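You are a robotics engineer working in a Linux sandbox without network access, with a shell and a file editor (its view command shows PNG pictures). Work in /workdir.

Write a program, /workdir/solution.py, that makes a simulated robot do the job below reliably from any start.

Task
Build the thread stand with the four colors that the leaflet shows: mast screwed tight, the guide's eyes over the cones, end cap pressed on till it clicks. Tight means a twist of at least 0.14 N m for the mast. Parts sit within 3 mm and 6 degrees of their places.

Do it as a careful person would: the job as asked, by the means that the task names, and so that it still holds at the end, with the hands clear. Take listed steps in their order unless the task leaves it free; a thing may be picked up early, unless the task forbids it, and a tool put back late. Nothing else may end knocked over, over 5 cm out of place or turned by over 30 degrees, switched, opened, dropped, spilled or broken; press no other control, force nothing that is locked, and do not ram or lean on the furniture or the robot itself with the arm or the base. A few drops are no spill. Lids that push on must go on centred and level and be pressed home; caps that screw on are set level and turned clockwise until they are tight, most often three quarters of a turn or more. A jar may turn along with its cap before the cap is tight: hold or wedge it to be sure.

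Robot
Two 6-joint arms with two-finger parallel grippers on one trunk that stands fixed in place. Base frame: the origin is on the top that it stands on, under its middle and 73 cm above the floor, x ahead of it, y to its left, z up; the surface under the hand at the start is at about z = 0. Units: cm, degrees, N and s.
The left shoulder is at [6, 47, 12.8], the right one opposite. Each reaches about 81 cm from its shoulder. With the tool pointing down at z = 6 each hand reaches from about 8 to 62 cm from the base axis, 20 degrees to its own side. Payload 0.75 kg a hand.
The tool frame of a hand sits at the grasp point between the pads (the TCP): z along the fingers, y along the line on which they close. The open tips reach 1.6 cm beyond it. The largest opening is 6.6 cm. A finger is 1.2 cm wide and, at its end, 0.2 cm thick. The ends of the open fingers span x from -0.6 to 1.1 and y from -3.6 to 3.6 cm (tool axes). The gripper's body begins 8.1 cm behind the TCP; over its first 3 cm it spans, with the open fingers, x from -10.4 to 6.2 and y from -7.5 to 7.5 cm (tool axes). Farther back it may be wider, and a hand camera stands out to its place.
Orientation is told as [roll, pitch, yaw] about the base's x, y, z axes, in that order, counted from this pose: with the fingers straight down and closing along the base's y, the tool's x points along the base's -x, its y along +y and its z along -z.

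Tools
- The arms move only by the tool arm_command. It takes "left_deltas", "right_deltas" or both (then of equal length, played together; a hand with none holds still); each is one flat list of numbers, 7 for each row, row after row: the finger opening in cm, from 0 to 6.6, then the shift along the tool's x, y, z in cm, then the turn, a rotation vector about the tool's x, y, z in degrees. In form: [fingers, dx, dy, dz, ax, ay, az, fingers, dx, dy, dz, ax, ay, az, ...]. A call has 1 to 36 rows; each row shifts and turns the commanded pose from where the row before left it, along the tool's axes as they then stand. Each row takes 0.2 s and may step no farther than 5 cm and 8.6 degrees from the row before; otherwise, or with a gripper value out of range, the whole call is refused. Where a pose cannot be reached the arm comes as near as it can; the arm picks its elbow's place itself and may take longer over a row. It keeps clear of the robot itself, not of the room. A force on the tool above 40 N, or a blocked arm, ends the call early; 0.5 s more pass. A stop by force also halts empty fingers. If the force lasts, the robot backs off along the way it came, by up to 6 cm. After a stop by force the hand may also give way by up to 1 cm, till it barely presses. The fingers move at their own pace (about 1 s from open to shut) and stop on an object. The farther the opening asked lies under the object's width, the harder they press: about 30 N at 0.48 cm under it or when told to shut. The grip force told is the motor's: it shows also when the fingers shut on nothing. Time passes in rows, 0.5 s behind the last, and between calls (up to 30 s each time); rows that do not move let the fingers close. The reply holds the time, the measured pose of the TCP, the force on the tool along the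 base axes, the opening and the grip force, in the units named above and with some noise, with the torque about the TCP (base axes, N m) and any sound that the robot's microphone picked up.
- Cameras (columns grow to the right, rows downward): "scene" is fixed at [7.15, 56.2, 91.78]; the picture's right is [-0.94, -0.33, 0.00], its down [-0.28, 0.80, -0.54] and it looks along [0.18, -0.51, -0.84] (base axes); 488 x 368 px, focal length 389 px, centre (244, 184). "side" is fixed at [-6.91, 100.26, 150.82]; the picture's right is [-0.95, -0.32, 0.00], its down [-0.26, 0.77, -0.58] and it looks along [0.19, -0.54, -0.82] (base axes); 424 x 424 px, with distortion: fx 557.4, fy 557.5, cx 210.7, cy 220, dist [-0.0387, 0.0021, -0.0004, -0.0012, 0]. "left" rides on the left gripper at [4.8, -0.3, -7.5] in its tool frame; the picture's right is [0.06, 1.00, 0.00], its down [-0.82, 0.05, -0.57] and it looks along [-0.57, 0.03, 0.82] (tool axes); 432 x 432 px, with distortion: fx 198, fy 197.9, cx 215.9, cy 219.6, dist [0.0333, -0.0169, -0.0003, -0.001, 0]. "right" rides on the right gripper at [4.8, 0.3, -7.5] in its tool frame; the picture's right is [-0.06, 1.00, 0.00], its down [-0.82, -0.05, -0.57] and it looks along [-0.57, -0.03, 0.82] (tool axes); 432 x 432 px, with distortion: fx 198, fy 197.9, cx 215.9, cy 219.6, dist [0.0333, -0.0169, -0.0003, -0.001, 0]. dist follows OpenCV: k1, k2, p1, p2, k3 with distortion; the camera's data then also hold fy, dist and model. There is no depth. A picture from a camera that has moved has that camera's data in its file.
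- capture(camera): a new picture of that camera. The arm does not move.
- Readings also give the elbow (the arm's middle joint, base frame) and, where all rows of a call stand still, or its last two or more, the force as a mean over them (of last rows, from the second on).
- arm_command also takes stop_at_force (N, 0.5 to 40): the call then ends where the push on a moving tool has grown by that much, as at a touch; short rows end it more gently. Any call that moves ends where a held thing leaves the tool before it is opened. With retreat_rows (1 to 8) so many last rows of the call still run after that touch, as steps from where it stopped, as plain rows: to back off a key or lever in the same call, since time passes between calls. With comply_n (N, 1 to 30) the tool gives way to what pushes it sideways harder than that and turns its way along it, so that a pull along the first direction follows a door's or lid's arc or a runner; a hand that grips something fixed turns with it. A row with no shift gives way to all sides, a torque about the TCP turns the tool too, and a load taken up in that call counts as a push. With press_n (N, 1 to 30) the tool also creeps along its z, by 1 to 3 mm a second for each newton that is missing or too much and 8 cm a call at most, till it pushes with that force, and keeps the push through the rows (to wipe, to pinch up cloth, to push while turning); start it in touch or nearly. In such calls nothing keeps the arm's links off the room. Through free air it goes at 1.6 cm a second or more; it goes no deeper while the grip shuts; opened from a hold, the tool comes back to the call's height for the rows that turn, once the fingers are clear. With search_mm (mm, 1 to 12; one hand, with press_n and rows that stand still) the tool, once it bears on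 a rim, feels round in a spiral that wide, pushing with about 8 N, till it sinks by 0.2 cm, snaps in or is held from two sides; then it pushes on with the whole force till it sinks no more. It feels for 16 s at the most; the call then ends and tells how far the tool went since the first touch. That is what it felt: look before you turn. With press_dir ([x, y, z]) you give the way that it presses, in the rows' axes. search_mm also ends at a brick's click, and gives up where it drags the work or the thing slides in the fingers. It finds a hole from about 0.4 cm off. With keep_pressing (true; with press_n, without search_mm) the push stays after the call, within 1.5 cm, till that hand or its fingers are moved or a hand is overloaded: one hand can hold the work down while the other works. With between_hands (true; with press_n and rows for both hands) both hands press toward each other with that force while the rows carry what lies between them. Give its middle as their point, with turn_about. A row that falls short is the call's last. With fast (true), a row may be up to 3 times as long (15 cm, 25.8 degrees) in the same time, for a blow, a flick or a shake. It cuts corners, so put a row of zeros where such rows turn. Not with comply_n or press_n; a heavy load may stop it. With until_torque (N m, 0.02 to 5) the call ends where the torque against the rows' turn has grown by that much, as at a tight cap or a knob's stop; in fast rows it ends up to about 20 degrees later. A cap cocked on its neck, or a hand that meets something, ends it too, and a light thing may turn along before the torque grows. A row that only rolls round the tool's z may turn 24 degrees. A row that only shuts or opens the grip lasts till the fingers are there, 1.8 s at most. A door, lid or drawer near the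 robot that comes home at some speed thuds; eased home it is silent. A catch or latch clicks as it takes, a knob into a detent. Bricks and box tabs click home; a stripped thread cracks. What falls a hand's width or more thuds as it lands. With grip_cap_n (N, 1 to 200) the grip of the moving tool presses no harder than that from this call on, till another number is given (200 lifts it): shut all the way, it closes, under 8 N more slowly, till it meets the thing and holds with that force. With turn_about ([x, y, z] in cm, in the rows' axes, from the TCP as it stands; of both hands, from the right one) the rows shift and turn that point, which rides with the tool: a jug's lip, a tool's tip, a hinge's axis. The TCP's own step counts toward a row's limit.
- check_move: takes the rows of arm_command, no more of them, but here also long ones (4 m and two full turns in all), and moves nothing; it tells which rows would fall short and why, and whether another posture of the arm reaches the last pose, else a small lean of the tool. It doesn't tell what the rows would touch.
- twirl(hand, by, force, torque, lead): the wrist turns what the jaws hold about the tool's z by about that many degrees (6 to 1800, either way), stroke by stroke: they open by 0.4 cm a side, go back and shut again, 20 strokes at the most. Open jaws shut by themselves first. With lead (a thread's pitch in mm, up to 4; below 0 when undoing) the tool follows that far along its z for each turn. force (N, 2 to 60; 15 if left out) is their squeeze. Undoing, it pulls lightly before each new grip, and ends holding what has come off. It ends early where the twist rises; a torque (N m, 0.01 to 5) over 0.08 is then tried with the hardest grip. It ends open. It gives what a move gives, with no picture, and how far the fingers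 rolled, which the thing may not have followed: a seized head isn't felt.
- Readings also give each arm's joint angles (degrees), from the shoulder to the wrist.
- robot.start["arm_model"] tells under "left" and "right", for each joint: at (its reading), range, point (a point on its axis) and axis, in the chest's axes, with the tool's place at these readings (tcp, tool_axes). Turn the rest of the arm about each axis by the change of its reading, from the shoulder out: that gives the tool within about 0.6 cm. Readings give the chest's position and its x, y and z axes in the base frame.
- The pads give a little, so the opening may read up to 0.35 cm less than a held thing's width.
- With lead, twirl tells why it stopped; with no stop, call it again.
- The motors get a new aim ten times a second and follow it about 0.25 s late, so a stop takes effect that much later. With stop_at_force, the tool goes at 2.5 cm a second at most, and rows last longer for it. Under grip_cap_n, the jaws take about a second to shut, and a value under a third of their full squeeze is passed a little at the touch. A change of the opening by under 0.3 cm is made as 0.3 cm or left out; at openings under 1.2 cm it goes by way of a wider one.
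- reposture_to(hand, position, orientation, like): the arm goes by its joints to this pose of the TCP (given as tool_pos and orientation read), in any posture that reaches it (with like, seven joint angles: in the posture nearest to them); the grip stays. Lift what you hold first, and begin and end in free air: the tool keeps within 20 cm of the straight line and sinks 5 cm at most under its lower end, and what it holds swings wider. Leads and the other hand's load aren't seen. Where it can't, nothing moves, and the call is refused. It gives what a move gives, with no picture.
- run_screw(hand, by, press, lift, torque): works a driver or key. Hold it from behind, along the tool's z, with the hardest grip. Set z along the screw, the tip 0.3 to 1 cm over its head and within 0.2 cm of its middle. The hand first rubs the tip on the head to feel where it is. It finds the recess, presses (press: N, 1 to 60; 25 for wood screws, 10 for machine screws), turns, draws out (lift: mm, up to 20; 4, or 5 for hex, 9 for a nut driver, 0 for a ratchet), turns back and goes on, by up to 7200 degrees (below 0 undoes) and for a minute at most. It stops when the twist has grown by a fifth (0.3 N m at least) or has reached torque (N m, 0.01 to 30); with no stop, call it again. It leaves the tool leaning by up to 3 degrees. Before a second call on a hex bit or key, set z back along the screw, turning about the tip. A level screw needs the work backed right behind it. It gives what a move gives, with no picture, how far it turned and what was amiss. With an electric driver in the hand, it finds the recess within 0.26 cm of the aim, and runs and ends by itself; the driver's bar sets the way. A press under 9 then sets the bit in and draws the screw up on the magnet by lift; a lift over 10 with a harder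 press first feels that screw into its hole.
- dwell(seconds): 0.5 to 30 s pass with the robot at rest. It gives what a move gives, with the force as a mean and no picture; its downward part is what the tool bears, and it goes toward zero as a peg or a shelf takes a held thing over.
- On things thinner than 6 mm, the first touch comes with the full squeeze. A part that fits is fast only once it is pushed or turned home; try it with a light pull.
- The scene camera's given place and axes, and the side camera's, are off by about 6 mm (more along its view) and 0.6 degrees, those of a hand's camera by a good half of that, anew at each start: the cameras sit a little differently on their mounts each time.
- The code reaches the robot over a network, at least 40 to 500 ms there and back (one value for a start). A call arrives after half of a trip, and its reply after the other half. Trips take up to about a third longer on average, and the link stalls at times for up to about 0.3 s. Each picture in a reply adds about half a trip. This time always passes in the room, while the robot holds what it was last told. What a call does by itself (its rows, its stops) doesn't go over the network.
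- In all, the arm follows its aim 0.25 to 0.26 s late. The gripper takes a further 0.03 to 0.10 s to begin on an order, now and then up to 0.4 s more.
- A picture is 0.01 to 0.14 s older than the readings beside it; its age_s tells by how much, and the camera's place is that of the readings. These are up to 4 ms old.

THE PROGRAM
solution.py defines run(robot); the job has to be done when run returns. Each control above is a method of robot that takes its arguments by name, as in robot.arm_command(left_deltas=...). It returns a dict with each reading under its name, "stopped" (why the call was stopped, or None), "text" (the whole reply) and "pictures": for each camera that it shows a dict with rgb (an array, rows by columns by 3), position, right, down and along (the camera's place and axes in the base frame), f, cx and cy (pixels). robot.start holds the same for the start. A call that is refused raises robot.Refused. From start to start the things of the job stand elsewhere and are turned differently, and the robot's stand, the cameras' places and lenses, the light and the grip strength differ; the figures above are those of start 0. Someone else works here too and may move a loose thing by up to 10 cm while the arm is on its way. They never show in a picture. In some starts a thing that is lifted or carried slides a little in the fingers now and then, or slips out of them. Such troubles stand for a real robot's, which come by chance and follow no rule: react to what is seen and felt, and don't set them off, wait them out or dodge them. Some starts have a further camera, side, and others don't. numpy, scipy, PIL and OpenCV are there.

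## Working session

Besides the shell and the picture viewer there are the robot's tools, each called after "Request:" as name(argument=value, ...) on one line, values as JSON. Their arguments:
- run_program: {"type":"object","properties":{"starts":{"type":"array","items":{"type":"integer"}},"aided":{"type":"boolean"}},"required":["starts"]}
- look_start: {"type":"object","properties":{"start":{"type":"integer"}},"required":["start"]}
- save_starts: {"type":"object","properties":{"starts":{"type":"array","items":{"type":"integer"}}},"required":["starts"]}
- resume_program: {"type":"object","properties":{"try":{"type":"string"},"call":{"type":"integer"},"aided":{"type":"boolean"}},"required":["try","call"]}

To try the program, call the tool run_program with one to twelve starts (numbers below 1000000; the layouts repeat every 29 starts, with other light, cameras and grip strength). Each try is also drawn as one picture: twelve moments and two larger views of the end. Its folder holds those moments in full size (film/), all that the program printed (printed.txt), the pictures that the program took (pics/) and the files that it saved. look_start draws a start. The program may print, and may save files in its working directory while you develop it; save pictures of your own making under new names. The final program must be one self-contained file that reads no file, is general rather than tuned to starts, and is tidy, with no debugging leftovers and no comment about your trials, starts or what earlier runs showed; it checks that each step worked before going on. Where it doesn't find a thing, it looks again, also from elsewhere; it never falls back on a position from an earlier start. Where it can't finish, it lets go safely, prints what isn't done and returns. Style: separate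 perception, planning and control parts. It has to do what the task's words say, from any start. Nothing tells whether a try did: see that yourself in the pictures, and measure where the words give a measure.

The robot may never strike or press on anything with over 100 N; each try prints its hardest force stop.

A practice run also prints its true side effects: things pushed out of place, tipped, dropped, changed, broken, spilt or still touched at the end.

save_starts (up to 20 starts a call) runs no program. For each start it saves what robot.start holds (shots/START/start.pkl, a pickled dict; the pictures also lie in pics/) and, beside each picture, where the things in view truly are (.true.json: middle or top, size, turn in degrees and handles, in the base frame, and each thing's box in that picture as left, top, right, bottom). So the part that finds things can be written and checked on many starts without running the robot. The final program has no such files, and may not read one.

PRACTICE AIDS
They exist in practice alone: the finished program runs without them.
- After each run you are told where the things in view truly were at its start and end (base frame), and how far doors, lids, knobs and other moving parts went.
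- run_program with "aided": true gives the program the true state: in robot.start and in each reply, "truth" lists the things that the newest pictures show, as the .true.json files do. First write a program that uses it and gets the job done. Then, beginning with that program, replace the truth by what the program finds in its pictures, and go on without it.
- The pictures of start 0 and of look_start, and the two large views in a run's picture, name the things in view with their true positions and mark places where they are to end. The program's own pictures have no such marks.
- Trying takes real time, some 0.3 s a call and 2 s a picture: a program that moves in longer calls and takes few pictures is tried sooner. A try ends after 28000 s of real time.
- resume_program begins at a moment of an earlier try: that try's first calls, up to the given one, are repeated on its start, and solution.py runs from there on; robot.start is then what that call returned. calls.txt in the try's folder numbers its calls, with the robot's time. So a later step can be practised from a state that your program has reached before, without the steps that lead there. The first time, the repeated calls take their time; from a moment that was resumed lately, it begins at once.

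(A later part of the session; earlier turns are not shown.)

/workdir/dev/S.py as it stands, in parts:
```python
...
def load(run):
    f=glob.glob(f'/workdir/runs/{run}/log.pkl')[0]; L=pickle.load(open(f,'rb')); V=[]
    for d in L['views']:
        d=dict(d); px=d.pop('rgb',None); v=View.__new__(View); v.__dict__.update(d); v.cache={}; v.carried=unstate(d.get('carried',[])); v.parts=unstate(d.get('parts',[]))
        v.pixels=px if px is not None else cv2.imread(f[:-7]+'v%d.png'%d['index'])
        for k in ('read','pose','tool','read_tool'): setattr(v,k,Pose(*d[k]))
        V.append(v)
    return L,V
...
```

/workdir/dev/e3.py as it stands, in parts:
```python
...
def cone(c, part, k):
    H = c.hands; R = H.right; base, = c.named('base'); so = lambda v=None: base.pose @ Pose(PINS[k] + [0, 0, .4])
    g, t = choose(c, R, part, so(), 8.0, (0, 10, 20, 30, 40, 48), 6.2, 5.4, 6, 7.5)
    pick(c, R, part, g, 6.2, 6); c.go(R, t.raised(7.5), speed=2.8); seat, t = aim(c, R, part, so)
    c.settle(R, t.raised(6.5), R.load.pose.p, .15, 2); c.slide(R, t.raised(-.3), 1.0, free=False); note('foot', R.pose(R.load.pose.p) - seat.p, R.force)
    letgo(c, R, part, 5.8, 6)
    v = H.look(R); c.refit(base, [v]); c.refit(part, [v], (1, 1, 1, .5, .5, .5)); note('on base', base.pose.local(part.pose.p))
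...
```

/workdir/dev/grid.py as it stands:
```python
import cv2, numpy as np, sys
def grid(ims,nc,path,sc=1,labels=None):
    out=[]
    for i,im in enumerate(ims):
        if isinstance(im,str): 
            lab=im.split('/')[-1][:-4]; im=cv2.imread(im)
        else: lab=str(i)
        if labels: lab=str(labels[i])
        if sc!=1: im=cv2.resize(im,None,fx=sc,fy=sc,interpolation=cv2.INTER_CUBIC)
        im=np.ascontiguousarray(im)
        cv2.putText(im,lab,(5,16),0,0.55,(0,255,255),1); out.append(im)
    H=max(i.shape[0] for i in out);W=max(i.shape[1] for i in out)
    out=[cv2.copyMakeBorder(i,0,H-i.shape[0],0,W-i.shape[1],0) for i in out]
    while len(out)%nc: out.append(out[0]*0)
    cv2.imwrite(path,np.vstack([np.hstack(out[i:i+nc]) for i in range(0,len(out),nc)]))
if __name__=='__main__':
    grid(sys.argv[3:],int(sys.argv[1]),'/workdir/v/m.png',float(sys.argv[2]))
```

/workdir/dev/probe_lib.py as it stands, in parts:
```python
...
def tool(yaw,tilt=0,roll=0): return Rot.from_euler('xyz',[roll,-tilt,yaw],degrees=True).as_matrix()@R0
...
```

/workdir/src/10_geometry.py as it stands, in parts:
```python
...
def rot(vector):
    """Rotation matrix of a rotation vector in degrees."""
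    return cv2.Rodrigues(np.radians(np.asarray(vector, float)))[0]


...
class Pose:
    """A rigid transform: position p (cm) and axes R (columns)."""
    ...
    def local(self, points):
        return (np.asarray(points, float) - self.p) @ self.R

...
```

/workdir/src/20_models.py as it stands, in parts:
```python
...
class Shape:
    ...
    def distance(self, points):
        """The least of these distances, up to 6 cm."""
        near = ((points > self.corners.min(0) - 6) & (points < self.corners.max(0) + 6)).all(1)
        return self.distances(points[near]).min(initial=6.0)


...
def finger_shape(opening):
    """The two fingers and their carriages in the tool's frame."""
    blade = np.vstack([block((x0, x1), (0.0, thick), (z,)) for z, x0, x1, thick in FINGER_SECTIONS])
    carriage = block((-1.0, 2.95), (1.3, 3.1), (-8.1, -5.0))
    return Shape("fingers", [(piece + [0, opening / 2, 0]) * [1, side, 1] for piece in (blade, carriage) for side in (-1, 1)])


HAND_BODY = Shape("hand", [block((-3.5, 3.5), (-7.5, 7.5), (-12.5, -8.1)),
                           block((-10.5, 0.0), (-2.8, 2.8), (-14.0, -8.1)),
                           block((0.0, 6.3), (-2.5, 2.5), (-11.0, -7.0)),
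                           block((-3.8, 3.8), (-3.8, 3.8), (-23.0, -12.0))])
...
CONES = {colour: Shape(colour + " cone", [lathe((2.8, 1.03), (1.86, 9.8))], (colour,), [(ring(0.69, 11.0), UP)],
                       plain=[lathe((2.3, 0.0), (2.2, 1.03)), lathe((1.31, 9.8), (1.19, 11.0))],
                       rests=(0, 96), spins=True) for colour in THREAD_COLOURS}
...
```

View /workdir/v/m.png

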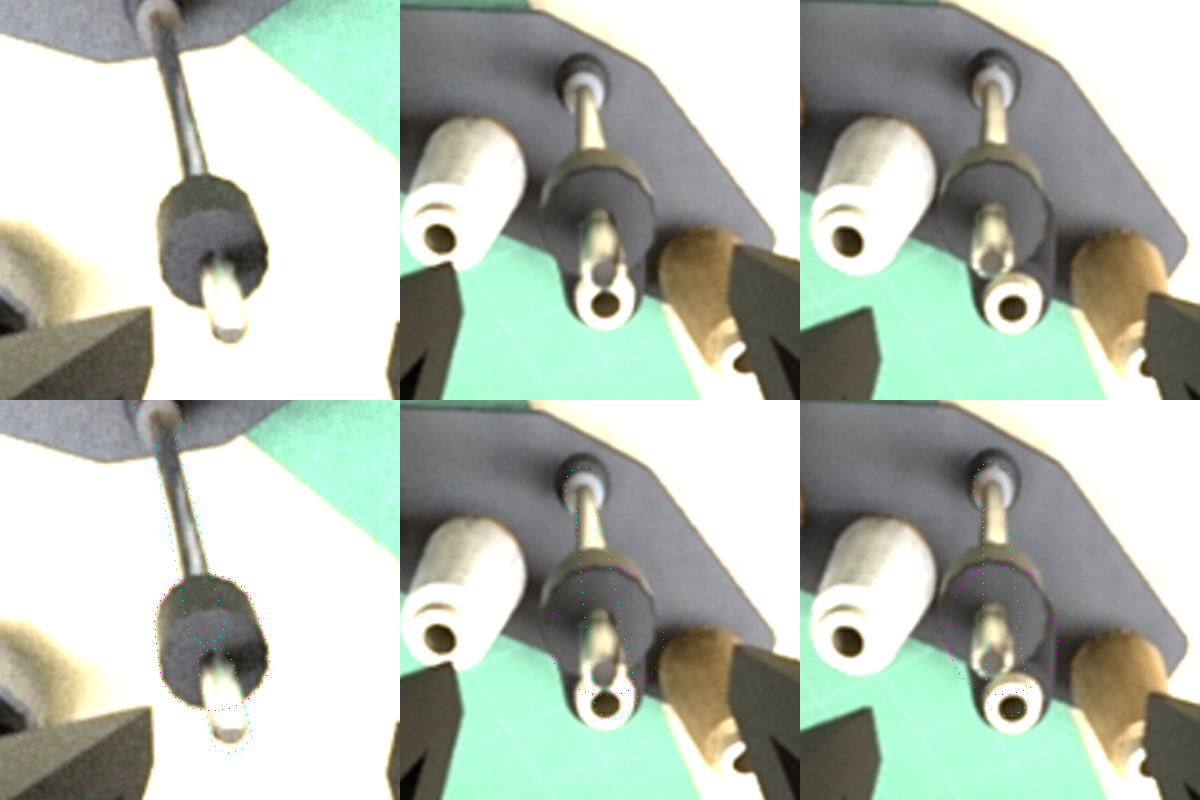

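```bash
cd /workdir && awk '/^STEP 9/{p=1} /^STEP 10/{p=0} p' runs/033_start24/note.txt | grep -v "^   [a-z]" | awk '/^SURVEY/{s=1;print} /^STOCK/{s=0} !s' | cut -c1-175 | head -90
```

```text
STEP 9 thread guide MB 267
PICK thread guide right lean 10 p[46.75 -1.29  1.  ] t0.7/166 y-96.3 q [54. 54. 42. -9. 79. 61.]
  #451 726.0s  l n13 [24.73, 35.63, 33.37] [-1.7, -2.6, -16.7] F[3.0, -1.9, 3.7] T[0.15, 0.07, 0.01] g4.57/0 
 travelled left [-0.47  0.18  0.41]
  #452 730.0s  r n16 [42.58, -1.51, 7.55] [-3.5, -10.4, -1.3] F[-7.1, -10.4, -0.5] T[-0.1, 0.21, -0.03] g3.28/0 
 travelled right [-0.4  -0.09 -1.28]
 refit thread guide v92 1 p[46.83 -1.22  0.88] t0.5/165 y-96.2 moved [ 0.08  0.07 -0.11] 0.97/338 
  #454 732.1s  r n5 [44.19, -1.51, 3.39] [-2.9, -11.2, -1.6] F[0.5, 1.6, 2.2] T[-0.11, 0.18, -0.04] g3.28/0 
  #455 733.1s  r n1 [44.19, -1.53, 2.71] [-3.3, -10.8, -1.4] F[-5.6, -9.0, 3.5] T[-0.14, 0.09, -0.08] g3.28/0 
 settled 1 [ 0.03 -0.05 -0.11]
  #456 734.6s  r n2 [44.21, -1.48, 2.7] [-3.1, -10.9, -1.3] F[-2.5, -2.7, 3.9] T[-0.07, 0.17, -0.05] g1.08/32 
  #457 736.5s  r n6 [44.16, -1.46, 6.48] [-3.1, -10.9, -1.4] F[0.2, 0.8, -3.5] T[0.15, -0.2, 0.01] g1.08/32 
 load v93 slid [-0.04 -0.01  0.04] turned [ 0.03 -0.15 -0.01] 0.96/214   g1.08
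PUTDOWN right p[ 37.39 -17.75   2.76] t170.5/179 y0.5
  #459 744.6s  r n31 [37.56, -18.28, 6.99] [0.9, -9.1, -174.5] F[1.6, 0.6, 2.3] T[-0.08, 0.22, -0.02] g1.08/32 
 travelled right [0.   0.03 0.29]
 load v94 slid [0.05 0.09 0.02] turned [-0.04 -0.19  0.02] 0.99/220   g1.08
  #461 746.5s  r n4 [37.53, -18.26, 3.52] [1.1, -9.6, -174.2] F[0.3, -0.3, 3.7] T[-0.15, 0.16, 0.02] g1.08/32 
  #462 748.2s  r n5 [37.63, -18.24, 2.64] [0.7, -9.7, -174.1] F[1.0, 1.3, 12.5] T[-0.24, 0.23, 0.09] g1.08/32 
  #463 749.3s  r n2 [37.63, -18.24, 2.64] [0.7, -9.6, -174.1] F[-0.3, 0.0, -0.6] T[-0.13, 0.03, 0.0] g1.08/32 
  #464 750.6s  r n2 [37.64, -18.23, 2.65] [0.7, -9.6, -174.1] F[0.3, 0.1, -0.7] T[-0.17, 0.13, 0.01] g2.59/0 
  #465 752.6s  r n6 [38.74, -18.35, 8.51] [0.5, -9.5, -174.4] F[1.3, 0.9, -5.7] T[0.16, -0.1, -0.07] g2.59/0 
 refit thread guide v95 1 p[ 34.65 -17.78   0.87] t0.0/-5 y90.8 moved [ 0.04  0.01 -0.03] 0.97/342 
PICK thread guide right lean 40 p[ 34.65 -17.78   0.87] t0.0/-5 y90.8 q [ 34.  46.  67.  21. 102.  31.]
  #467 760.8s  r n30 [41.39, -18.27, 7.26] [0.7, 40.1, 5.5] F[-10.3, -6.7, 0.4] T[-0.07, -0.12, -0.02] g3.28/0 
 travelled right [-0.07  0.01 -0.07]
 refit thread guide v96 1 p[ 34.67 -17.75   0.86] t0.0/30 y90.9 moved [ 0.02  0.03 -0.  ] 0.87/255 
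  #469 762.9s  r n5 [37.9, -18.35, 2.88] [1.1, 40.3, 6.0] F[10.6, 7.3, -2.7] T[-0.16, 0.15, 0.08] g3.28/0 
  #470 763.8s  r n1 [37.72, -18.28, 2.93] [1.7, 40.7, 6.3] F[-0.1, 0.0, 1.7] T[-0.02, -0.11, -0.03] g3.28/0 
  #471 764.7s  r n1 [37.65, -18.29, 2.65] [1.6, 41.1, 6.2] F[-2.2, -1.6, 2.2] T[-0.07, -0.11, -0.01] g3.28/0 
 settled 2 [ 0.02  0.03 -0.08]
  #472 766.0s  r n2 [37.65, -18.29, 2.63] [1.6, 41.1, 6.2] F[1.9, 0.3, 6.2] T[-0.08, 0.08, 0.08] g2.48/32 
TROUBLE the fingers did not close on the thread guide as they should ['persist', 'do', 'fit', 'outer', 'pick']
  #473 766.9s {'grip_cap_n': 200} l n1 [24.58, 35.69, 33.3] [-1.8, -2.9, -16.7] F[1.0, -0.5, -0.7] T[-0.02, 0.02, 0.0] g4.57/0 r n1 [37.65, -18.29, 2.63] [1.6, 41.1, 6.2] F[2.
  #474 768.0s  r n2 [37.68, -18.33, 2.71] [1.4, 41.2, 6.2] F[-6.9, -4.2, -1.2] T[0.14, -0.11, -0.08] g2.48/32 
  #475 769.5s  r n2 [37.69, -18.33, 2.72] [1.6, 41.1, 6.4] F[0.7, 0.4, -0.7] T[-0.06, 0.1, 0.05] g4.46/0 
  #476 771.5s  r n6 [41.56, -18.32, 7.26] [1.3, 41.1, 6.1] F[-11.2, -6.0, 0.5] T[0.08, -0.22, -0.04] g4.46/0 
SURVEY 0
STOCK 15 board [34.34  2.25  0.47] 
PICK thread guide right lean 40 p[ 34.73 -17.82   0.88] t0.0/175 y90.9 q [ 33.  46.  67.  21. 102.  31.]
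  #504 815.0s  l n10 [24.83, 35.77, 33.16] [-1.5, -2.7, -16.9] F[4.5, -2.1, 3.5] T[-0.16, -0.14, -0.04] g6.59/0 
 travelled left [-0.36  0.33  0.2 ]
  #505 818.9s  r n16 [41.38, -18.2, 7.16] [1.0, 40.5, 6.0] F[-10.4, -7.2, -0.3] T[-0.04, -0.16, 0.0] g3.28/0 
 travelled right [-0.14  0.11 -0.17]
 refit thread guide v113 1 p[ 34.68 -17.8    0.87] t0.0/11 y91.0 moved [-0.05  0.02 -0.01] 0.86/251 
  #507 821.0s  r n5 [37.94, -18.42, 3.07] [1.2, 40.4, 6.2] F[10.0, 7.0, -2.7] T[-0.08, 0.21, 0.03] g3.28/0 
  #508 822.0s  r n1 [37.69, -18.32, 2.88] [1.7, 40.9, 6.2] F[-0.4, 0.9, 1.7] T[-0.12, 0.02, -0.01] g3.28/0 
 settled 1 [0.05 0.05 0.16]
  #509 823.3s  r n2 [37.69, -18.34, 2.85] [1.7, 41.0, 6.2] F[1.6, 1.9, 5.2] T[-0.04, 0.08, 0.04] g2.48/32 
TROUBLE the fingers did not close on the thread guide as they should ['persist', 'do', 'fit', 'outer', 'pick']
  #510 824.2s {'grip_cap_n': 200} l n1 [24.74, 35.8, 33.13] [-1.4, -2.5, -16.8] F[3.0, -1.0, 1.7] T[-0.05, -0.03, -0.01] g6.59/0 r n1 [37.69, -18.34, 2.85] [1.7, 41.0, 6.2] F[
  #511 825.3s  r n2 [37.69, -18.36, 2.85] [1.7, 41.0, 6.2] F[1.2, 0.1, 0.0] T[0.02, 0.14, 0.02] g2.48/32 
  #512 826.8s  r n2 [37.71, -18.39, 2.83] [1.6, 40.9, 6.2] F[0.1, -0.2, -0.1] T[0.03, 0.11, 0.02] g4.50/0 
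  #513 828.8s  r n6 [41.62, -18.41, 7.2] [1.3, 40.7, 5.9] F[-10.6, -6.3, -0.6] T[0.03, -0.23, -0.07] g4.50/0 
SURVEY 1
STOCK 15 board [34.35  2.26  0.48] 
PICK thread guide right lean 40 p[ 34.75 -17.84   0.88] t0.0/180 y91.0 q [ 33.  46.  67.  21. 102.  30.]
  #541 872.1s  l n10 [24.84, 35.58, 33.38] [-1.7, -2.5, -16.9] F[4.6, -1.1, 3.5] T[-0.09, -0.02, -0.05] g6.59/0 
 travelled left [-0.34  0.14  0.41]
  #542 876.1s  r n16 [41.34, -18.3, 7.23] [0.6, 40.1, 5.8] F[-10.9, -6.6, -0.1] T[0.03, -0.22, -0.04] g3.28/0 
 travelled right [-0.2   0.02 -0.1 ]
 refit thread guide v130 1 p[ 34.7  -17.83   0.87] t0.0/31 y91.0 moved [-0.05  0.01 -0.  ] 0.84/246 
  #544 878.2s  r n5 [37.81, -18.42, 2.92] [1.6, 40.4, 6.7] F[10.9, 7.3, -2.7] T[-0.15, 0.14, 0.1] g3.28/0 
 settled 0 [ 0.15 -0.03  0.19]
  #545 879.7s  r n2 [37.77, -18.37, 2.95] [1.9, 40.4, 7.0] F[3.1, 1.9, -0.7] T[0.11, -0.16, -0.07] g1.08/32 
  #546 881.6s  r n6 [37.89, -18.31, 6.97] [2.0, 40.3, 7.1] F[2.8, 2.1, -3.9] T[0.06, -0.28, -0.05] g1.08/32 
 load v131 slid [ 0.07 -0.01 -0.  ] turned [ 0.17 -0.08 -0.24] 0.98/92   g1.08
INSERT right q [  77.   32.   46.  -39.   91. -108.]
  #548 890.3s  r n35 [30.5, 1.77, 30.07] [6.0, 40.9, -173.9] F[-1.9, -11.1, -5.9] T[0.13, -0.09, 0.11] g1.08/32 
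 travelled right [-0.09  0.16  0.02]
 load v132 slid [ 0.03  0.1  -0.07] turned [ 0.3  -0.43  0.14] 0.99/93   g1.08
  #550 892.5s  r n5 [28.98, -2.38, 30.04] [6.4, 40.8, -173.6] F[3.6, 13.7, 5.1] T[-0.09, -0.06, -0.1] g1.08/32 
 load v133 slid [-0.04  0.04  0.02] turned [0.26 0.33 0.12] 0.80/75   g1.08
 refit base v133 1 p[29.74  2.04  0.92] t0.0/87 y-89.7 moved [ 0.04 -0.13 -0.  ] 0.96/27 
 refit mast v133 1 p[33.41  2.22  3.71] t0.2/-30 y-89.7 moved [ 0.08  0.15 -0.02] 0.97/35 
  #552 895.0s  r n7 [30.66, 1.53, 29.16] [5.7, 41.9, -174.1] F[0.5, 2.8, 2.1] T[-0.03, 0.11, 0.0] g1.08/32 
  #553 895.9s  r n1 [30.59, 1.78, 28.85] [5.7, 41.4, -173.7] F[-0.3, 0.3, 0.8] T[-0.19, 0.04, -0.18] g1.08/32 
  #554 896.8s  r n1 [30.71, 1.71, 28.81] [6.0, 41.7, -173.7] F[0.9, 1.8, 2.1] T[0.09, 0.05, 0.12] g1.08/32 
  #555 897.8s  r n1 [30.67, 1.68, 28.21] [7.0, 41.3, -173.1] F[-2.1, -6.9, -5.9] T[0.14, -0.13, 0.13] g1.08/32 
  #556 898.7s  r n1 [30.64, 1.79, 28.21] [7.0, 41.2, -173.1] F[-2.5, -12.6, -6.7] T[0.17, -0.11, 0.14] g1.08/32 
  #557 899.7s  r n1 [30.68, 1.74, 27.79] [8.1, 41.2, -172.4] F[-1.3, -8.7, -4.8] T[0.15, 0.01, 0.1] g1.08/32 
FEEL True off [ 0.01 -0.06] h [ 0.79  0.46  0.43 -0.19 -0.2  -0.62] side [0.18 0.12 0.06 0.06 0.06 0.04] Fz -4.8
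 load v134 slid [-0.02 -0.01  0.05] turned [-0.35  0.4  -0.01] 0.88/82   g1.08
  #559 901.8s  r n5 [30.75, 1.78, 26.0] [5.9, 41.6, -173.8] F[2.5, 15.9, 5.7] T[-0.12, 0.02, -0.15] g1.08/32 
LOWER True [-0.01  0.08  0.1 ] F [ 2.5 15.9  5.7]
  #560 902.9s  r n2 [30.7, 1.82, 26.25] [5.4, 41.7, -174.1] F[-1.4, -5.4, -4.9] T[0.15, -0.16, 0.14] g1.08/32 
  #561 904.2s  r n2 [30.7, 1.82, 26.27] [5.4, 41.7, -174.2] F[1.0, 2.1, -0.5] T[-0.06, -0.02, -0.05] g2.59/0 
  #562 906.2s  r n6 [26.66, 1.67, 31.06] [4.3, 41.9, -175.1] F[-0.9, -12.6, -7.0] T[0.19, 0.0, 0.16] g2.59/0 
 refit thread guide v135 1 p[33.54  2.22 23.81] t4.7/-178 y-90.1 moved [0.07 0.04 0.15] 0.84/221 
 refit base v135 1 p[29.71  2.14  0.92] t0.0/179 y-89.4 moved [-0.03  0.1   0.  ] 0.87/26 
```

```bash
cd /workdir && f(){ awk -v a="^STEP $2" -v b="^STEP $3" '$0~a{p=1} $0~b{p=0} p' runs/$1/note.txt | grep -v "^   [a-z]\|^ travelled\|^ settled" | awk '/^SURVEY/{s=1;print} /^STOCK/{s=0} !s' | cut -c1-${4:-150}; }; f 033_start7 9 10 | grep -B8 TROUBLE; echo; f 033_start7 10 11 | grep -v "^  #"; echo;  f 033_start14 4 5 | head -60
```

```text
  #570 868.7s  l n6 [30.68, 33.37, 8.95] [1.3, -7.9, -27.6] F[0.8, -0.2, -4.3] T[-0.02, -0.16, -0.02] g2.61/0 
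 refit thread guide v124 1 p[29.49 33.58  0.9 ] t0.0/159 y59.8 moved [ 0.04  0.11 -0.  ] 0.97/327 
PICK thread guide left lean 30 p[29.49 33.58  0.9 ] t0.0/159 y59.8 q [ 30.  21. 107.  -0.  82.  -0.]
  #572 871.5s  l n9 [34.42, 31.46, 8.12] [6.0, 32.5, -24.0] F[-5.7, 3.6, 0.0] T[-0.02, -0.16, -0.04] g3.31/0 
 refit thread guide v125 1 p[29.5  33.58  0.9 ] t0.0/-44 y59.8 moved [ 0.01 -0.    0.  ] 0.93/259 
  #574 873.3s  l n5 [32.12, 32.57, 3.98] [5.0, 31.6, -24.8] F[6.4, -3.0, -0.7] T[0.14, 0.09, -0.01] g3.31/0 
  #575 874.1s  l n1 [31.78, 32.88, 3.21] [5.3, 32.7, -25.0] F[1.6, -0.9, 3.1] T[0.06, 0.14, 0.07] g3.31/0 
  #576 875.4s  l n2 [31.74, 32.89, 3.07] [5.4, 32.9, -25.0] F[0.4, -0.4, 3.8] T[-0.09, -0.02, 0.01] g2.50/20 
TROUBLE the fingers did not close on the thread guide as they should ['persist', 'do', 'fit', 'outer', 'pick']

STEP 10 end cap MB 267
INSPECTED p[33.74 38.9   0.87] t0.0/-160 y-0.0
PICK end cap left lean 20 p[33.74 38.9   0.87] t0.0/-160 y-0.0 q [ 19.  -9. 145.  -7.  24.  14.]
TROUBLE a end cap is no longer where it was ['outer', 'pick', 'outer', 'look', 'check']
SURVEY 0
STOCK 15 board [35.34  1.44  0.2 ] 
INSPECTED p[31.63 30.8   0.88] t0.0/-143 y0.0
PICK end cap left lean 20 p[31.63 30.8   0.88] t0.0/-143 y0.0 q [ 26.  -5. 142.  20.  27. -43.]
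 refit end cap v171 1 p[31.64 30.8   0.87] t0.0/129 y0.0 moved [ 0.01  0.   -0.01] 0.98/46 
 load v172 slid [ 0.01 -0.17  0.09] turned [ 0.09 -0.2  -0.09] 0.92/36   g2.06
INSERT left q [76. 19. 59. -4. 82.  7.]
 load v173 slid [-0.02  0.04  0.01] turned [ 0.13 -0.32  0.06] 0.97/37   g2.06
 refit base v173 1 p[23.46 -0.69  0.63] t2.1/-173 y131.5 moved [ 0.05 -0.01  0.  ] 0.96/26 
 refit thread guide v173 1 p[19.95 -3.15 23.56] t2.8/23 y131.5 moved [-0.06  0.05 -0.09] 0.87/195 
FEEL True off [-0.02  0.03] h [ 0.93  0.74  0.46  0.25  0.14 -0.02 -0.15 -0.44 -0.77] side [0.15 0.1  0.11 0.12 0.09 0.22 0.14 0.03 0.04] Fz -3.8
 load v174 slid [-0.   -0.06 -0.02] turned [-0.25 -0.24  0.27] 0.93/37   g2.06
LOWER True [-0.04 -0.03  0.11] F [  2.9 -13.2   5.8]
PRESS False [-2.1 -4.2 28.3]
 load v175 slid [ 1.15 -0.12 -0.81] turned [ -0.24 -50.36   0.02] 0.88/29 WIDE  g1.98
 refit base v175 1 p[23.07 -0.58  0.63] t2.1/-175 y129.8 moved [-0.39  0.11 -0.  ] 0.89/31 
 refit thread guide v175 1 p[19.46 -2.98 23.44] t3.2/92 y132.9 moved [-0.03 -0.05 -0.12] 0.89/178 
AIMED [ 0.04 -0.04  0.  ]
PUTDOWN left p[44.11 -6.41  2.73] t149.2/-89 y-90.4
 load v176 slid [0.05 0.14 0.09] turned [ 0.34 -0.21  0.17] 0.97/31   g1.98
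 refit end cap v177 1 p[44.28 -7.78  0.9 ] t0.0/104 y142.3 moved [-0.08 -0.62 -0.  ] 0.94/45 
INSPECTED p[44.25 -7.79  0.88] t0.0/-170 y-0.0
PICK end cap right lean 0 p[44.25 -7.79  0.88] t0.0/-170 y-0.0 q [46. 46. 57.  0. 77.  6.]
 refit end cap v181 1 p[44.23 -7.83  0.88] t0.0/178 y-0.0 moved [-0.02 -0.03 -0.  ] 0.75/33 0.77/34 
 load v182 slid [-0.14  0.06  0.1 ] turned [ 0.15 -0.24 -0.02] 0.86/31   g2.06
INSERT right q [ 74.  22.  52.  -2. 105.  54.]
 load v183 slid [-0.03 -0.02  0.03] turned [-0.25 -0.12 -0.02] 0.97/35   g2.06
 refit base v183 1 p[23.13 -0.63  0.63] t2.1/-175 y129.7 moved [ 0.06 -0.05 -0.  ] 0.99/96 
 refit thread guide v183 1 p[19.4  -2.93 23.43] t5.4/94 y132.0 moved [-0.11  0.09 -0.01] 0.92/135 
FEEL True off [-0.01 -0.07] h [ 1.05  0.76  0.54  0.11 -0.18 -0.17 -0.53] side [0.14 0.05 0.07 0.04 0.07 0.01 0.05] Fz -5.1
 load v184 slid [ 0.02 -0.01 -0.03] turned [ 0.36  0.15 -0.06] 0.97/34   g2.06
LOWER True [0.07 0.04 0.01] F [ 2.7 11.5  6.8]
TEXT heard: snap
PRESS True [-3.4 -7.1 21.1]
 refit end cap v185 1 p[19.44 -2.85 24.6 ] t2.4/-173 y-19.4 moved [ 0.05 -0.05 -0.23] 0.96/44 
 refit base v185 1 p[23.13 -0.6   0.62] t2.1/-175 y129.6 moved [ 0.    0.03 -0.01] 0.99/98 
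SEATED end cap p[ 0.12 -0.18 -0.05] t0.3/75 y-149.0
ALIGN
 refit base v186 1 p[23.08 -0.59  0.63] t2.1/-175 y129.6 moved [-0.05  0.01  0.  ] 0.99/94 
 refit thread guide v186 1 p[19.43 -2.88 23.53] t1.7/96 y130.8 moved [0.08 0.02 0.1 ] 0.83/155 
ALIGNED p[ 0.09  3.59 23.03] t2.6/-85 y1.2
CALLS 758 MB 267 cpu 79.8

STEP 4 blue cone MB 266
PICK blue cone right lean 0 p[ 35.4  -31.35   0.9 ] t0.0/-5 y0.0 q [ 28.   2. 117.   0.  61.   3.]
  #127 186.8s  l n12 [24.66, 36.8, 33.51] [1.2, -0.4, -19.3] F[0.4, -2.1, -2.7] T[-0.02, -0.16, 0.0] g5.11/0 
  #128 189.3s  r n9 [35.27, -31.26, 13.78] [2.5, 1.3, 27.9] F[0.6, 0.3, 2.8] T[-0.1, 0.19, -0.01] g6.60/0 
 refit blue cone v39 1 p[ 35.4  -31.34   0.88] t0.0/-154 y0.0 moved [-0.    0.01 -0.02] 0.89/114 
  #130 191.2s  r n5 [35.47, -31.1, 8.7] [2.0, 0.6, 28.3] F[0.5, 0.8, 3.0] T[-0.04, 0.21, -0.01] g6.60/0 
  #131 192.1s  r n1 [35.15, -31.1, 8.22] [2.4, 1.1, 28.4] F[0.9, 0.4, 3.0] T[-0.1, 0.18, 0.02] g6.60/0 
  #132 193.5s  r n2 [35.1, -31.16, 8.13] [2.4, 1.1, 28.3] F[-0.4, -0.5, 4.7] T[0.05, 0.09, -0.01] g4.32/33 
  #133 195.4s  r n6 [34.85, -31.22, 12.13] [2.5, 0.7, 28.3] F[1.1, 0.2, -5.3] T[0.14, -0.16, -0.01] g4.32/33 
 load v40 slid [ 0.15  0.13 -0.21] turned [ 0.56 -1.11 -0.5 ] 0.91/130   g4.32
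INSERT right q [57. 20. 88.  1. 74.  1.]
  #135 198.6s  r n13 [34.23, -26.0, 23.7] [2.6, 1.6, 33.5] F[-1.7, -1.3, -2.0] T[0.09, -0.01, 0.0] g0.00/22 stopped in row 6 (right hand): the held th
TEXT heard: thud | stopped in row 6 (right hand): the held thing left the tool; the commanded pose is now the measured one
TROUBLE stopped in row 6 (right hand): the held thing left the tool; the commanded pose is now the measured one ['insert', 'outer', 'travel', 'follow'
  #136 199.4s {'grip_cap_n': 200} l n1 [24.63, 36.88, 33.69] [1.3, -0.6, -19.2] F[0.5, 0.6, 0.3] T[-0.02, 0.05, -0.04] g5.11/0 r n1 [34.23, -26.0, 23.
  #137 200.5s  r n2 [34.24, -25.99, 23.73] [2.6, 1.6, 33.5] F[0.1, -0.4, -2.6] T[0.0, -0.11, 0.01] g0.00/22 
  #138 201.9s  r n2 [34.29, -25.97, 23.81] [2.5, 1.4, 33.5] F[-0.8, 0.8, -2.8] T[-0.05, -0.09, -0.05] g1.99/0 
SURVEY 0
STOCK 15 board [34.55  1.86 -0.13] 
PICK blue cone right lean 52 p[ 33.12 -33.17   3.8 ] t96.0/-139 y40.7 q [   2.  -19.  167.  102.   26. -133.]
  #166 243.7s  l n10 [24.68, 36.76, 33.37] [1.5, -0.2, -19.5] F[4.5, -2.3, 4.0] T[-0.11, -0.12, -0.03] g6.60/0 
  #167 246.7s  r n11 [25.59, -39.98, 8.42] [-4.5, -46.4, 45.9] F[3.0, -1.1, 1.6] T[0.06, 0.11, 0.2] g6.60/0 
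 refit blue cone v57 1 p[ 32.85 -33.35   3.61] t96.2/-139 y37.6 moved [-0.27 -0.17 -0.2 ] 0.56/80 0.83/123 
  #169 248.6s  r n5 [27.97, -37.98, 3.18] [-2.3, -44.7, 43.1] F[-3.7, 0.3, 1.1] T[0.03, 0.02, 0.09] g6.60/0 
  #170 249.7s  r n1 [28.73, -37.98, 3.32] [-0.7, -45.5, 40.9] F[-0.9, -1.4, -0.1] T[0.09, -0.01, 0.12] g6.60/0 
  #171 250.8s  r n1 [28.66, -37.85, 3.33] [-0.4, -45.4, 40.9] F[0.4, -1.1, 0.4] T[-0.11, 0.04, 0.02] g6.60/0 
  #172 252.8s  r n2 [28.57, -37.75, 3.25] [-0.5, -45.3, 41.6] F[1.6, 2.1, -0.4] T[-0.14, 0.05, -0.15] g4.25/33 
  #173 254.6s  r n6 [28.12, -37.49, 7.45] [-0.3, -45.9, 42.4] F[0.7, 2.1, -5.1] T[-0.13, -0.06, -0.21] g4.25/33 
 load v58 slid [ 0.16  0.13 -0.09] turned [0.08 0.28 0.  ] 0.73/128 WIDE  g4.25
PUTDOWN right p[ 13.6  -14.98   6.56] t136.0/-90 y-90.5
  #175 262.7s  r n26 [13.26, -14.92, 10.26] [8.6, 43.2, 97.7] F[-1.9, -6.5, -0.8] T[0.22, 0.05, -0.01] g4.25/32 
 load v59 slid [-0.2   0.02  0.14] turned [-0.12 -0.87 -0.05] 0.65/113 WIDE  g4.25
  #177 265.4s  r n4 [13.24, -15.24, 7.74] [6.7, 43.5, 96.0] F[0.9, 1.2, 0.8] T[-0.16, 0.14, -0.01] g4.25/33 
  #178 267.1s  r n5 [13.12, -15.27, 6.89] [6.9, 44.1, 96.2] F[0.3, 1.3, 9.5] T[-0.15, 0.05, -0.02] g4.25/32 
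  #179 268.1s  r n2 [13.08, -15.32, 6.97] [6.9, 44.3, 96.2] F[0.1, -0.1, -1.9] T[-0.13, 0.02, -0.01] g4.25/33 
  #180 269.4s  r n2 [13.07, -15.31, 6.97] [6.9, 44.3, 96.2] F[-0.7, -1.7, -1.2] T[-0.06, 0.03, 0.01] g5.74/0 
  #181 271.3s  r n6 [12.97, -11.26, 11.11] [7.1, 44.5, 96.6] F[-0.8, -9.1, -0.4] T[0.22, -0.09, 0.0] g5.74/0 
 refit blue cone v60 1 p[ 13.4  -14.2   -0.01] t0.0/-35 y-87.9 moved [-0.08 -0.05 -0.01] 0.82/107 
PICK blue cone right lean 0 p[ 13.4  -14.2   -0.01] t0.0/-35 y-87.9 q [ 77.   3. 117.   0.  60.   7.]
  #183 275.7s  r n14 [12.99, -14.3, 13.59] [2.2, 0.1, 73.9] F[1.9, 7.0, 1.0] T[-0.21, -0.04, 0.03] g6.55/0 
 refit blue cone v61 1 p[ 13.4  -14.2   -0.01] t0.0/-35 y-87.9 moved [0. 0. 0.] 0.02/3 0.06/7 FAILED
TROUBLE the blue cone is not where it was ['persist', 'do', 'fit', 'outer', 'pick']
  #185 276.9s {'grip_cap_n': 200} l n1 [24.5, 36.88, 33.35] [1.6, -0.2, -19.3] F[1.0, -0.7, 0.6] T[0.01, -0.02, -0.03] g6.60/0 r n1 [12.98, -14.33, 13
  #186 278.8s  r n6 [12.77, -14.38, 19.47] [2.7, 0.2, 74.2] F[-0.5, 1.4, -3.8] T[0.22, -0.12, -0.03] g6.55/0 
SURVEY 1
STOCK 15 board [34.59  1.87 -0.08] 
PICK blue cone right lean 52 p[  8.25 -12.41   2.89] t96.0/-17 y163.4 q [  53.   20.  118.   44.   68. -138.]
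  #214 321.2s  l n10 [24.68, 36.85, 33.44] [1.4, -0.1, -19.4] F[4.1, -2.0, 3.9] T[-0.11, -0.13, -0.04] g6.60/0 
  #215 325.8s  r n18 [18.6, -14.91, 6.99] [-5.7, -45.4, 168.7] F[1.2, -0.1, 2.5] T[-0.15, 0.1, 0.16] g6.55/0 
 refit blue cone v78 1 p[  8.43 -12.53   2.76] t96.5/-17 y154.2 moved [ 0.18 -0.12 -0.12] 0.54/75 0.75/107 
  #217 328.0s  r n5 [15.03, -14.1, 2.86] [-6.8, -45.8, 169.7] F[1.8, 0.6, 2.4] T[-0.08, 0.12, 0.18] g6.55/0 
  #218 328.8s  r n1 [14.83, -13.94, 2.71] [-6.4, -46.8, 168.1] F[-0.1, 2.0, 2.6] T[-0.05, 0.03, 0.13] g6.55/0 
  #219 330.8s  r n2 [14.73, -13.93, 2.66] [-6.5, -47.1, 168.1] F[-0.4, -0.4, 4.1] T[-0.01, -0.09, 0.08] g4.30/33 
  #220 332.6s  r n6 [14.79, -13.89, 6.7] [-6.9, -46.9, 168.5] F[-0.5, 0.5, -6.1] T[0.11, -0.13, -0.18] g4.30/33 
 load v79 slid [ 0.09  0.07 -0.14] turned [-0.48  0.39  0.39] 0.73/129 WIDE  g4.30
PUTDOWN right p[ 13.77 -14.98   6.57] t137.5/-89 y-90.9
  #222 339.4s  r n21 [13.33, -15.21, 10.67] [7.2, 42.2, 96.6] F[-0.8, -8.8, -1.4] T[0.23, 0.03, 0.04] g4.30/33 
 load v80 slid [-0.02 -0.   -0.18] turned [-0.36  0.88  0.24] 0.71/125 WIDE  g4.30
  #224 342.1s  r n4 [13.2, -15.17, 7.13] [5.9, 42.2, 95.5] F[0.4, 0.9, 1.3] T[-0.2, 0.09, 0.01] g4.30/32 
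  #225 343.6s  r n4 [13.28, -15.11, 6.7] [5.6, 42.0, 95.0] F[-1.3, 4.2, 13.6] T[-0.17, 0.07, -0.06] g4.27/32 
```

```bash
cd /workdir/dev && python3 t61.py 033_start14:59,60,61 && sed -n 1,200p ../src/50_find.py
```

```text
# ======================================================================================
# Perception: finding things
# ======================================================================================
def ground_height(board, points):
    """Height of the board or the table under each point."""
    return BOARD_TOP * (np.abs(board.local(points)[..., :2]) < BOARD_HALF + 0.3).all(-1)


def clear_pixels(view, others=()):
    """Which pixels show neither the fingers nor one of these parts."""
    mask = np.ones(view.size[::-1], np.uint8)
    for corners, _ in blockers(view, others):
        sides = np.linspace(corners, np.roll(corners, -1, 0), 8, axis=1).reshape(-1, 2) / view.focal[0]
        outline = view.project(view.pose(np.c_[sides, np.ones(len(sides))]))
        cv2.fillPoly(mask, [np.round(outline).astype(np.int32)], 0)
    return grow(mask, -4)


class MaterialMap:
    """For a grid of places at any height: how well the pictures agree that a material is there."""
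    STEP = 0.7

    def __init__(self, views, low, high, others=()):
        self.views, self.clear = views, [clear_pixels(view, others) for view in views]
        self.grid = np.stack(np.meshgrid(*(np.arange(a, b, self.STEP) for a, b in zip(low, high)), indexing="ij"), -1)
        self.pixels, self.maps = {}, {}

    def _sights(self, z):
        if z not in self.pixels:
            points = np.dstack([self.grid, np.full(self.grid.shape[:2], z)]).reshape(-1, 3)
            self.pixels[z] = []
            for view, clear in zip(self.views, self.clear):
                uv = view.project(points)
                u, v = np.clip(np.round(uv), 0, view.size - 1).astype(np.int16).T
                far = np.linalg.norm(points - view.pose.p, axis=-1)
                weight = view.inside(uv) * clear[v, u] * np.clip(1.6 - far / 45, 0, 1)
                seen = weight > 0
                self.pixels[z].append((seen, v[seen], u[seen], weight[seen].astype(np.float32)))
        return self.pixels[z]

    def level(self, materials, z):
        key = (materials, round(z / self.STEP) * self.STEP)
        if key not in self.maps:
            votes, voters = np.zeros((2, self.grid[..., 0].size), np.float32)
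            for view, (seen, v, u, weight) in zip(self.views, self._sights(key[1])):
                votes[seen] += view.share(*materials)[v, u] * weight
                voters[seen] += weight
            self.maps[key] = (votes / (voters + 0.15)).reshape(self.grid.shape[:2])
        return self.maps[key]

    def match(self, materials, points):
        """For each place of the grid, the mean agreement at these points when shifted there."""
        total = np.zeros(self.grid.shape[:2], np.float32)
        for x, y, z in points:
            shift = np.array([[1, 0, -y / self.STEP], [0, 1, -x / self.STEP]])
            total += cv2.warpAffine(self.level(materials, z), shift, total.shape[::-1], flags=cv2.INTER_NEAREST)
        return total / len(points)


def rest_poses(shape):
    """The ways in which a shape can lie on level ground, with its middle over the origin."""
    for tilt in shape.rests:
        for yaw in [0] if shape.spins and tilt % 180 == 0 else range(0, 360, 20 if shape.spins else 6):
            turn = rot(UP * yaw) @ rot([0, tilt, 0])
            yield Pose(-np.r_[(turn @ shape.middle)[:2], (shape.corners @ turn[2]).min()], turn)


def guesses(chart, shape, floor):
    """The places of a shape, the likeliest first, each with its likeliest pose for each way to rest."""
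    skin = shape.skin[::len(shape.skin) // 70 + 1]
    poses, scores = list(rest_poses(shape)), []
    for pose in poses:
        points = pose(skin)
        around = np.vstack([points + 1.6 * way for way in np.vstack([ring(1.0, 0.0, count=6), UP])])
        around = around[shape.distances(pose.local(around), coloured=True) > 1.1]
        around = around[::len(around) // 40 + 1]
        score = np.zeros(floor.shape)
        for z in np.unique(floor[np.isfinite(floor)]):
            agreement = chart.match(shape.materials, points + UP * z) - 0.6 * chart.match(shape.materials, around + UP * z)
            score[floor == z] = agreement[floor == z]
        scores.append(score)
    scores = np.array(scores)
    kinds = np.array([(round(pose.tilt), heading(pose.R[:, 1])) for pose in poses])
    while scores.max() > 0.1:
        place = np.unravel_index(scores.argmax(), scores.shape)[1:]
        near = np.linalg.norm(chart.grid - chart.grid[place], axis=-1) < 3.5
        local, options = scores[:, near], []
        while local.max() > 0.55 * scores.max():
            k, i = np.unravel_index(local.argmax(), local.shape)
            options.append(poses[k].shifted(np.r_[chart.grid[near][i], floor[near][i]]))
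            local[(kinds[:, 0] == kinds[k, 0]) & (np.abs(wrap(kinds[:, 1] - kinds[k, 1])) < 70)] = -1
        scores[:, near] = -1
        yield options


def lies_level(shape, pose, board):
    """Whether a thing rests wholly on the board or wholly on the table, in one of its usual ways."""
    corners = pose(shape.corners)
    foot = corners[corners[:, 2] < corners[:, 2].min() + 0.7]
    ground = ground_height(board, np.vstack([foot + way for way in ring(0.4, 0.0, count=4)]))
    return (np.ptp(ground) == 0 and abs(corners[:, 2].min() - ground[0]) < 0.2
            and min(abs(pose.tilt - rest) for rest in shape.rests) < 3)


def rest_spread(shape, pose, board):
    """How far a resting thing may be from a guessed pose. On level ground it can't tilt or sink."""
    if not lies_level(shape, pose, board):
        tilt = 3 if shape is BASE else 12
        return tilt, tilt, 10, 1.0, 1.0, 0.5
    if 45 < pose.tilt < 135:
        return 0.3, 0.3, 15, 1.0, 1.0, 0.05
    return 0.05, 0.05, 0.05 if shape.spins else 5, 1.0, 1.0, 0.03


def fit_resting(views, shape, guessed, room):
    """The best fit of a loose thing from some guessed poses. On the board's rim it may be tipped outward."""
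    fits = []
    for pose in guessed:
        at = room.board.local(pose(shape.middle))[:2]
        outward = room.board.R[:, :2] @ (np.sign(at) * (np.abs(at) > BOARD_HALF - 2.5))
        tipped = shape.spins and outward.any() and not lies_level(shape, pose, room.board)
        for angle in (0, 15, 30) if tipped else (0,):
            start = pose.turned(cross(UP, unit(outward)) * angle, pose(shape.middle))
            fits.append(fit_pose(views, shape, start, rest_spread(shape, start, room.board), room.parts, (8, 5, 3, 2)))
            fits[-1].grade += 0.02 * (pose.tilt < 45)
    return best_fit(fits)


def nearest_views(views, point, count):
    """The views that show a point best."""
    point = np.asarray(point, float)
    seeing = [view for view in views if not hidden(view, point[None], finger_hulls(view), 0.0)[0]]
    return sorted(seeing, key=lambda view: np.linalg.norm(view.pose.p - point))[:count]


def free_floor(chart, room, shape):
    """For each place of a map, the height at which a thing could lie there; infinite where none can."""
    places = np.dstack([chart.grid, np.zeros(chart.grid.shape[:2])]).reshape(-1, 3)
    floor = ground_height(room.board, places)
    places[:, 2] = floor + 1.0
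    if shape is LEAFLET:
        floor[room.board.local(places)[:, 0] < BOARD_HALF[0]] = np.inf
    for foot in room.feet:
        floor[np.linalg.norm((places - foot)[:, :2], axis=1) < 13] = np.inf
    for part in room.parts:
        floor[part.shape.distances(part.pose.local(places)) < (2.0 if part.shape is LEAFLET else 0.7)] = np.inf
    return floor.reshape(chart.grid.shape[:2])


def find_parts(chart, room, shape, count):
    """Fits of up to `count` things of a shape that the room doesn't hold yet, the best first."""
    def is_new(pose):
        return all(flat_distance(pose(shape.middle), fit.pose(shape.middle)) > 3.5 for fit in fits)

    fits = []
    places = (options for options in guesses(chart, shape, free_floor(chart, room, shape)) if is_new(options[0]))
    for options in itertools.islice(places, count + 8):
        fit = fit_resting(nearest_views(chart.views, options[0](shape.skin.mean(0)), 7), shape, options, room)
        if fit.holds(0.62) and is_new(fit.pose):
            fits.append(fit)
        if sum(fit.share > 0.8 for fit in fits) >= count:
            break
    return sorted(fits, key=lambda fit: -fit.grade)[:count]


def read_colours(views, leaflet, others):
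    """The cone colour that the leaflet shows for each pin, or None if the views leave a doubt."""
    patch = np.array(list(itertools.product((-0.15, 0.15), (-0.4, 0.0, 0.4))))
    known = np.log(np.array([MATERIALS[colour][0] for colour in THREAD_COLOURS]) + 10.0)
    costs = []
    for cones, papers in zip(LEAFLET_CONES, LEAFLET_PAPER):
        seen = []
        for cone, paper, view in ((c, p, view) for c, p in zip(cones, papers) for view in views):
            points = leaflet(on_leaflet(np.array([cone, paper])[:, None] + patch))
            uv = view.project(points)
            size = np.linalg.norm(uv[0, 3] - uv[0, 0]) / 0.3
            if size > 2.5 and not hidden(view, points.reshape(-1, 3), blockers(view, others), 6.0).any():
                ink, white = sample(view.colour, uv).mean(1)
                seen.append((size, np.log(ink / white * PAPER_WHITE + 10)))
        if len(seen) < 2:
            return None
        off = np.median([colour for _, colour in sorted(seen, key=lambda s: -s[0])[:5]], axis=0) - known
        light = off.mean(1, keepdims=True)
        costs.append(np.sum(((off - light) / 0.08) ** 2, 1) + (light[:, 0] / 0.3) ** 2)
    orders = sorted((sum(cost[k] for cost, k in zip(costs, order)), order)
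                    for order in itertools.permutations(range(len(THREAD_COLOURS)), len(PINS)))
    return [THREAD_COLOURS[k] for k in orders[0][1]] if orders[1][0] > orders[0][0] + 10 else None
```

View /workdir/v/m.png

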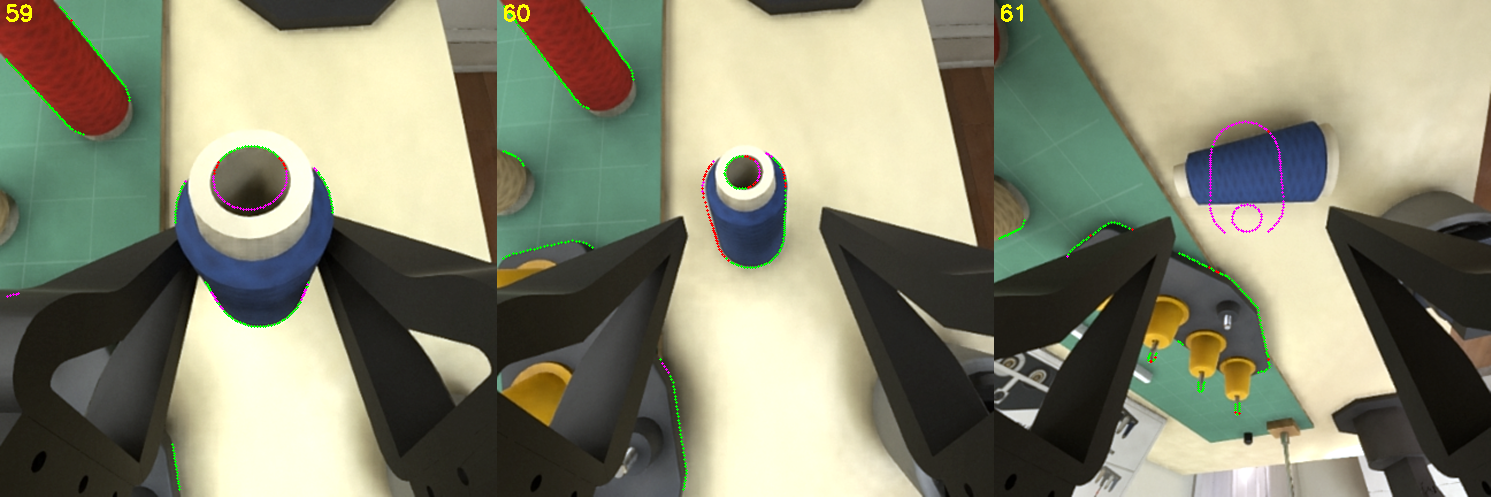

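```bash
cd /workdir/dev && cat > t81.py <<'E'
from S import *
L,V=load('033_start14'); C={n:(k,r) for n,k,r in L['calls']}
v=V[60]; cone=[p for p in v.parts if p.shape is CONES['blue']][0]
k,r=C[183]; rows=np.array(k['right_deltas']).reshape(-1,7); pose=v.tool
for row in rows:
    pose=pose@Pose(row[1:4],rot(row[4:7])); loc=pose.local(cone.pose(cone.shape.cloud))
    print(row[0],pose.p,'%.0f'%pose.tilt,'finger %.2f body %.2f'%(finger_shape(6.6).distance(loc),HAND_BODY.distance(loc)))
print(V[61].tool.p, r['text'][-200:])
E
python3 t81.py; grep -n "heard" ../runs/033_start*/note.txt | grep -v snap | cut -c1-120
```

```text
6.5 [ 13.77 -10.51  12.33] 139 finger 1.86 body 6.00
6.5 [14.45 -9.57 13.45] 144 finger 2.38 body 6.00
6.5 [15.31 -8.44 15.01] 150 finger 4.14 body 6.00
6.5 [16.2  -7.38 16.76] 156 finger 5.92 body 6.00
6.5 [17.1  -6.4  18.69] 162 finger 6.00 body 6.00
6.5 [18.01 -5.54 20.8 ] 168 finger 6.00 body 6.00
6.5 [18.9  -4.8  23.09] 173 finger 6.00 body 6.00
6.5 [19.77 -4.21 25.55] 176 finger 6.00 body 6.00
6.5 [18.03 -5.68 23.05] 176 finger 6.00 body 6.00
6.5 [16.49 -7.63 20.51] 176 finger 6.00 body 6.00
6.5 [15.11 -9.81 18.08] 176 finger 5.27 body 6.00
6.5 [ 13.87 -12.17  15.74] 176 finger 3.00 body 6.00
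6.5 [ 13.14 -13.74  14.28] 176 finger 2.11 body 6.00
6.5 [ 12.88 -14.35  13.74] 176 finger 2.02 body 6.00
[ 13.43 -14.11  13.51] 9]
right_elbow: [7.11, -42.19, 43.0]
right joints allow a turn about the tool's z of: [170.0, -170.0]
chest position: [0.0, -0.01, 12.8]
chest axes: [[1.0, 0.0, 0.0], [0.0, 1.0, 0.0], [0.0, 0.0, 1.0]]
../runs/033_start14/note.txt:189:TEXT heard: thud | stopped in row 6 (right hand): the held thing left the tool; the com
```

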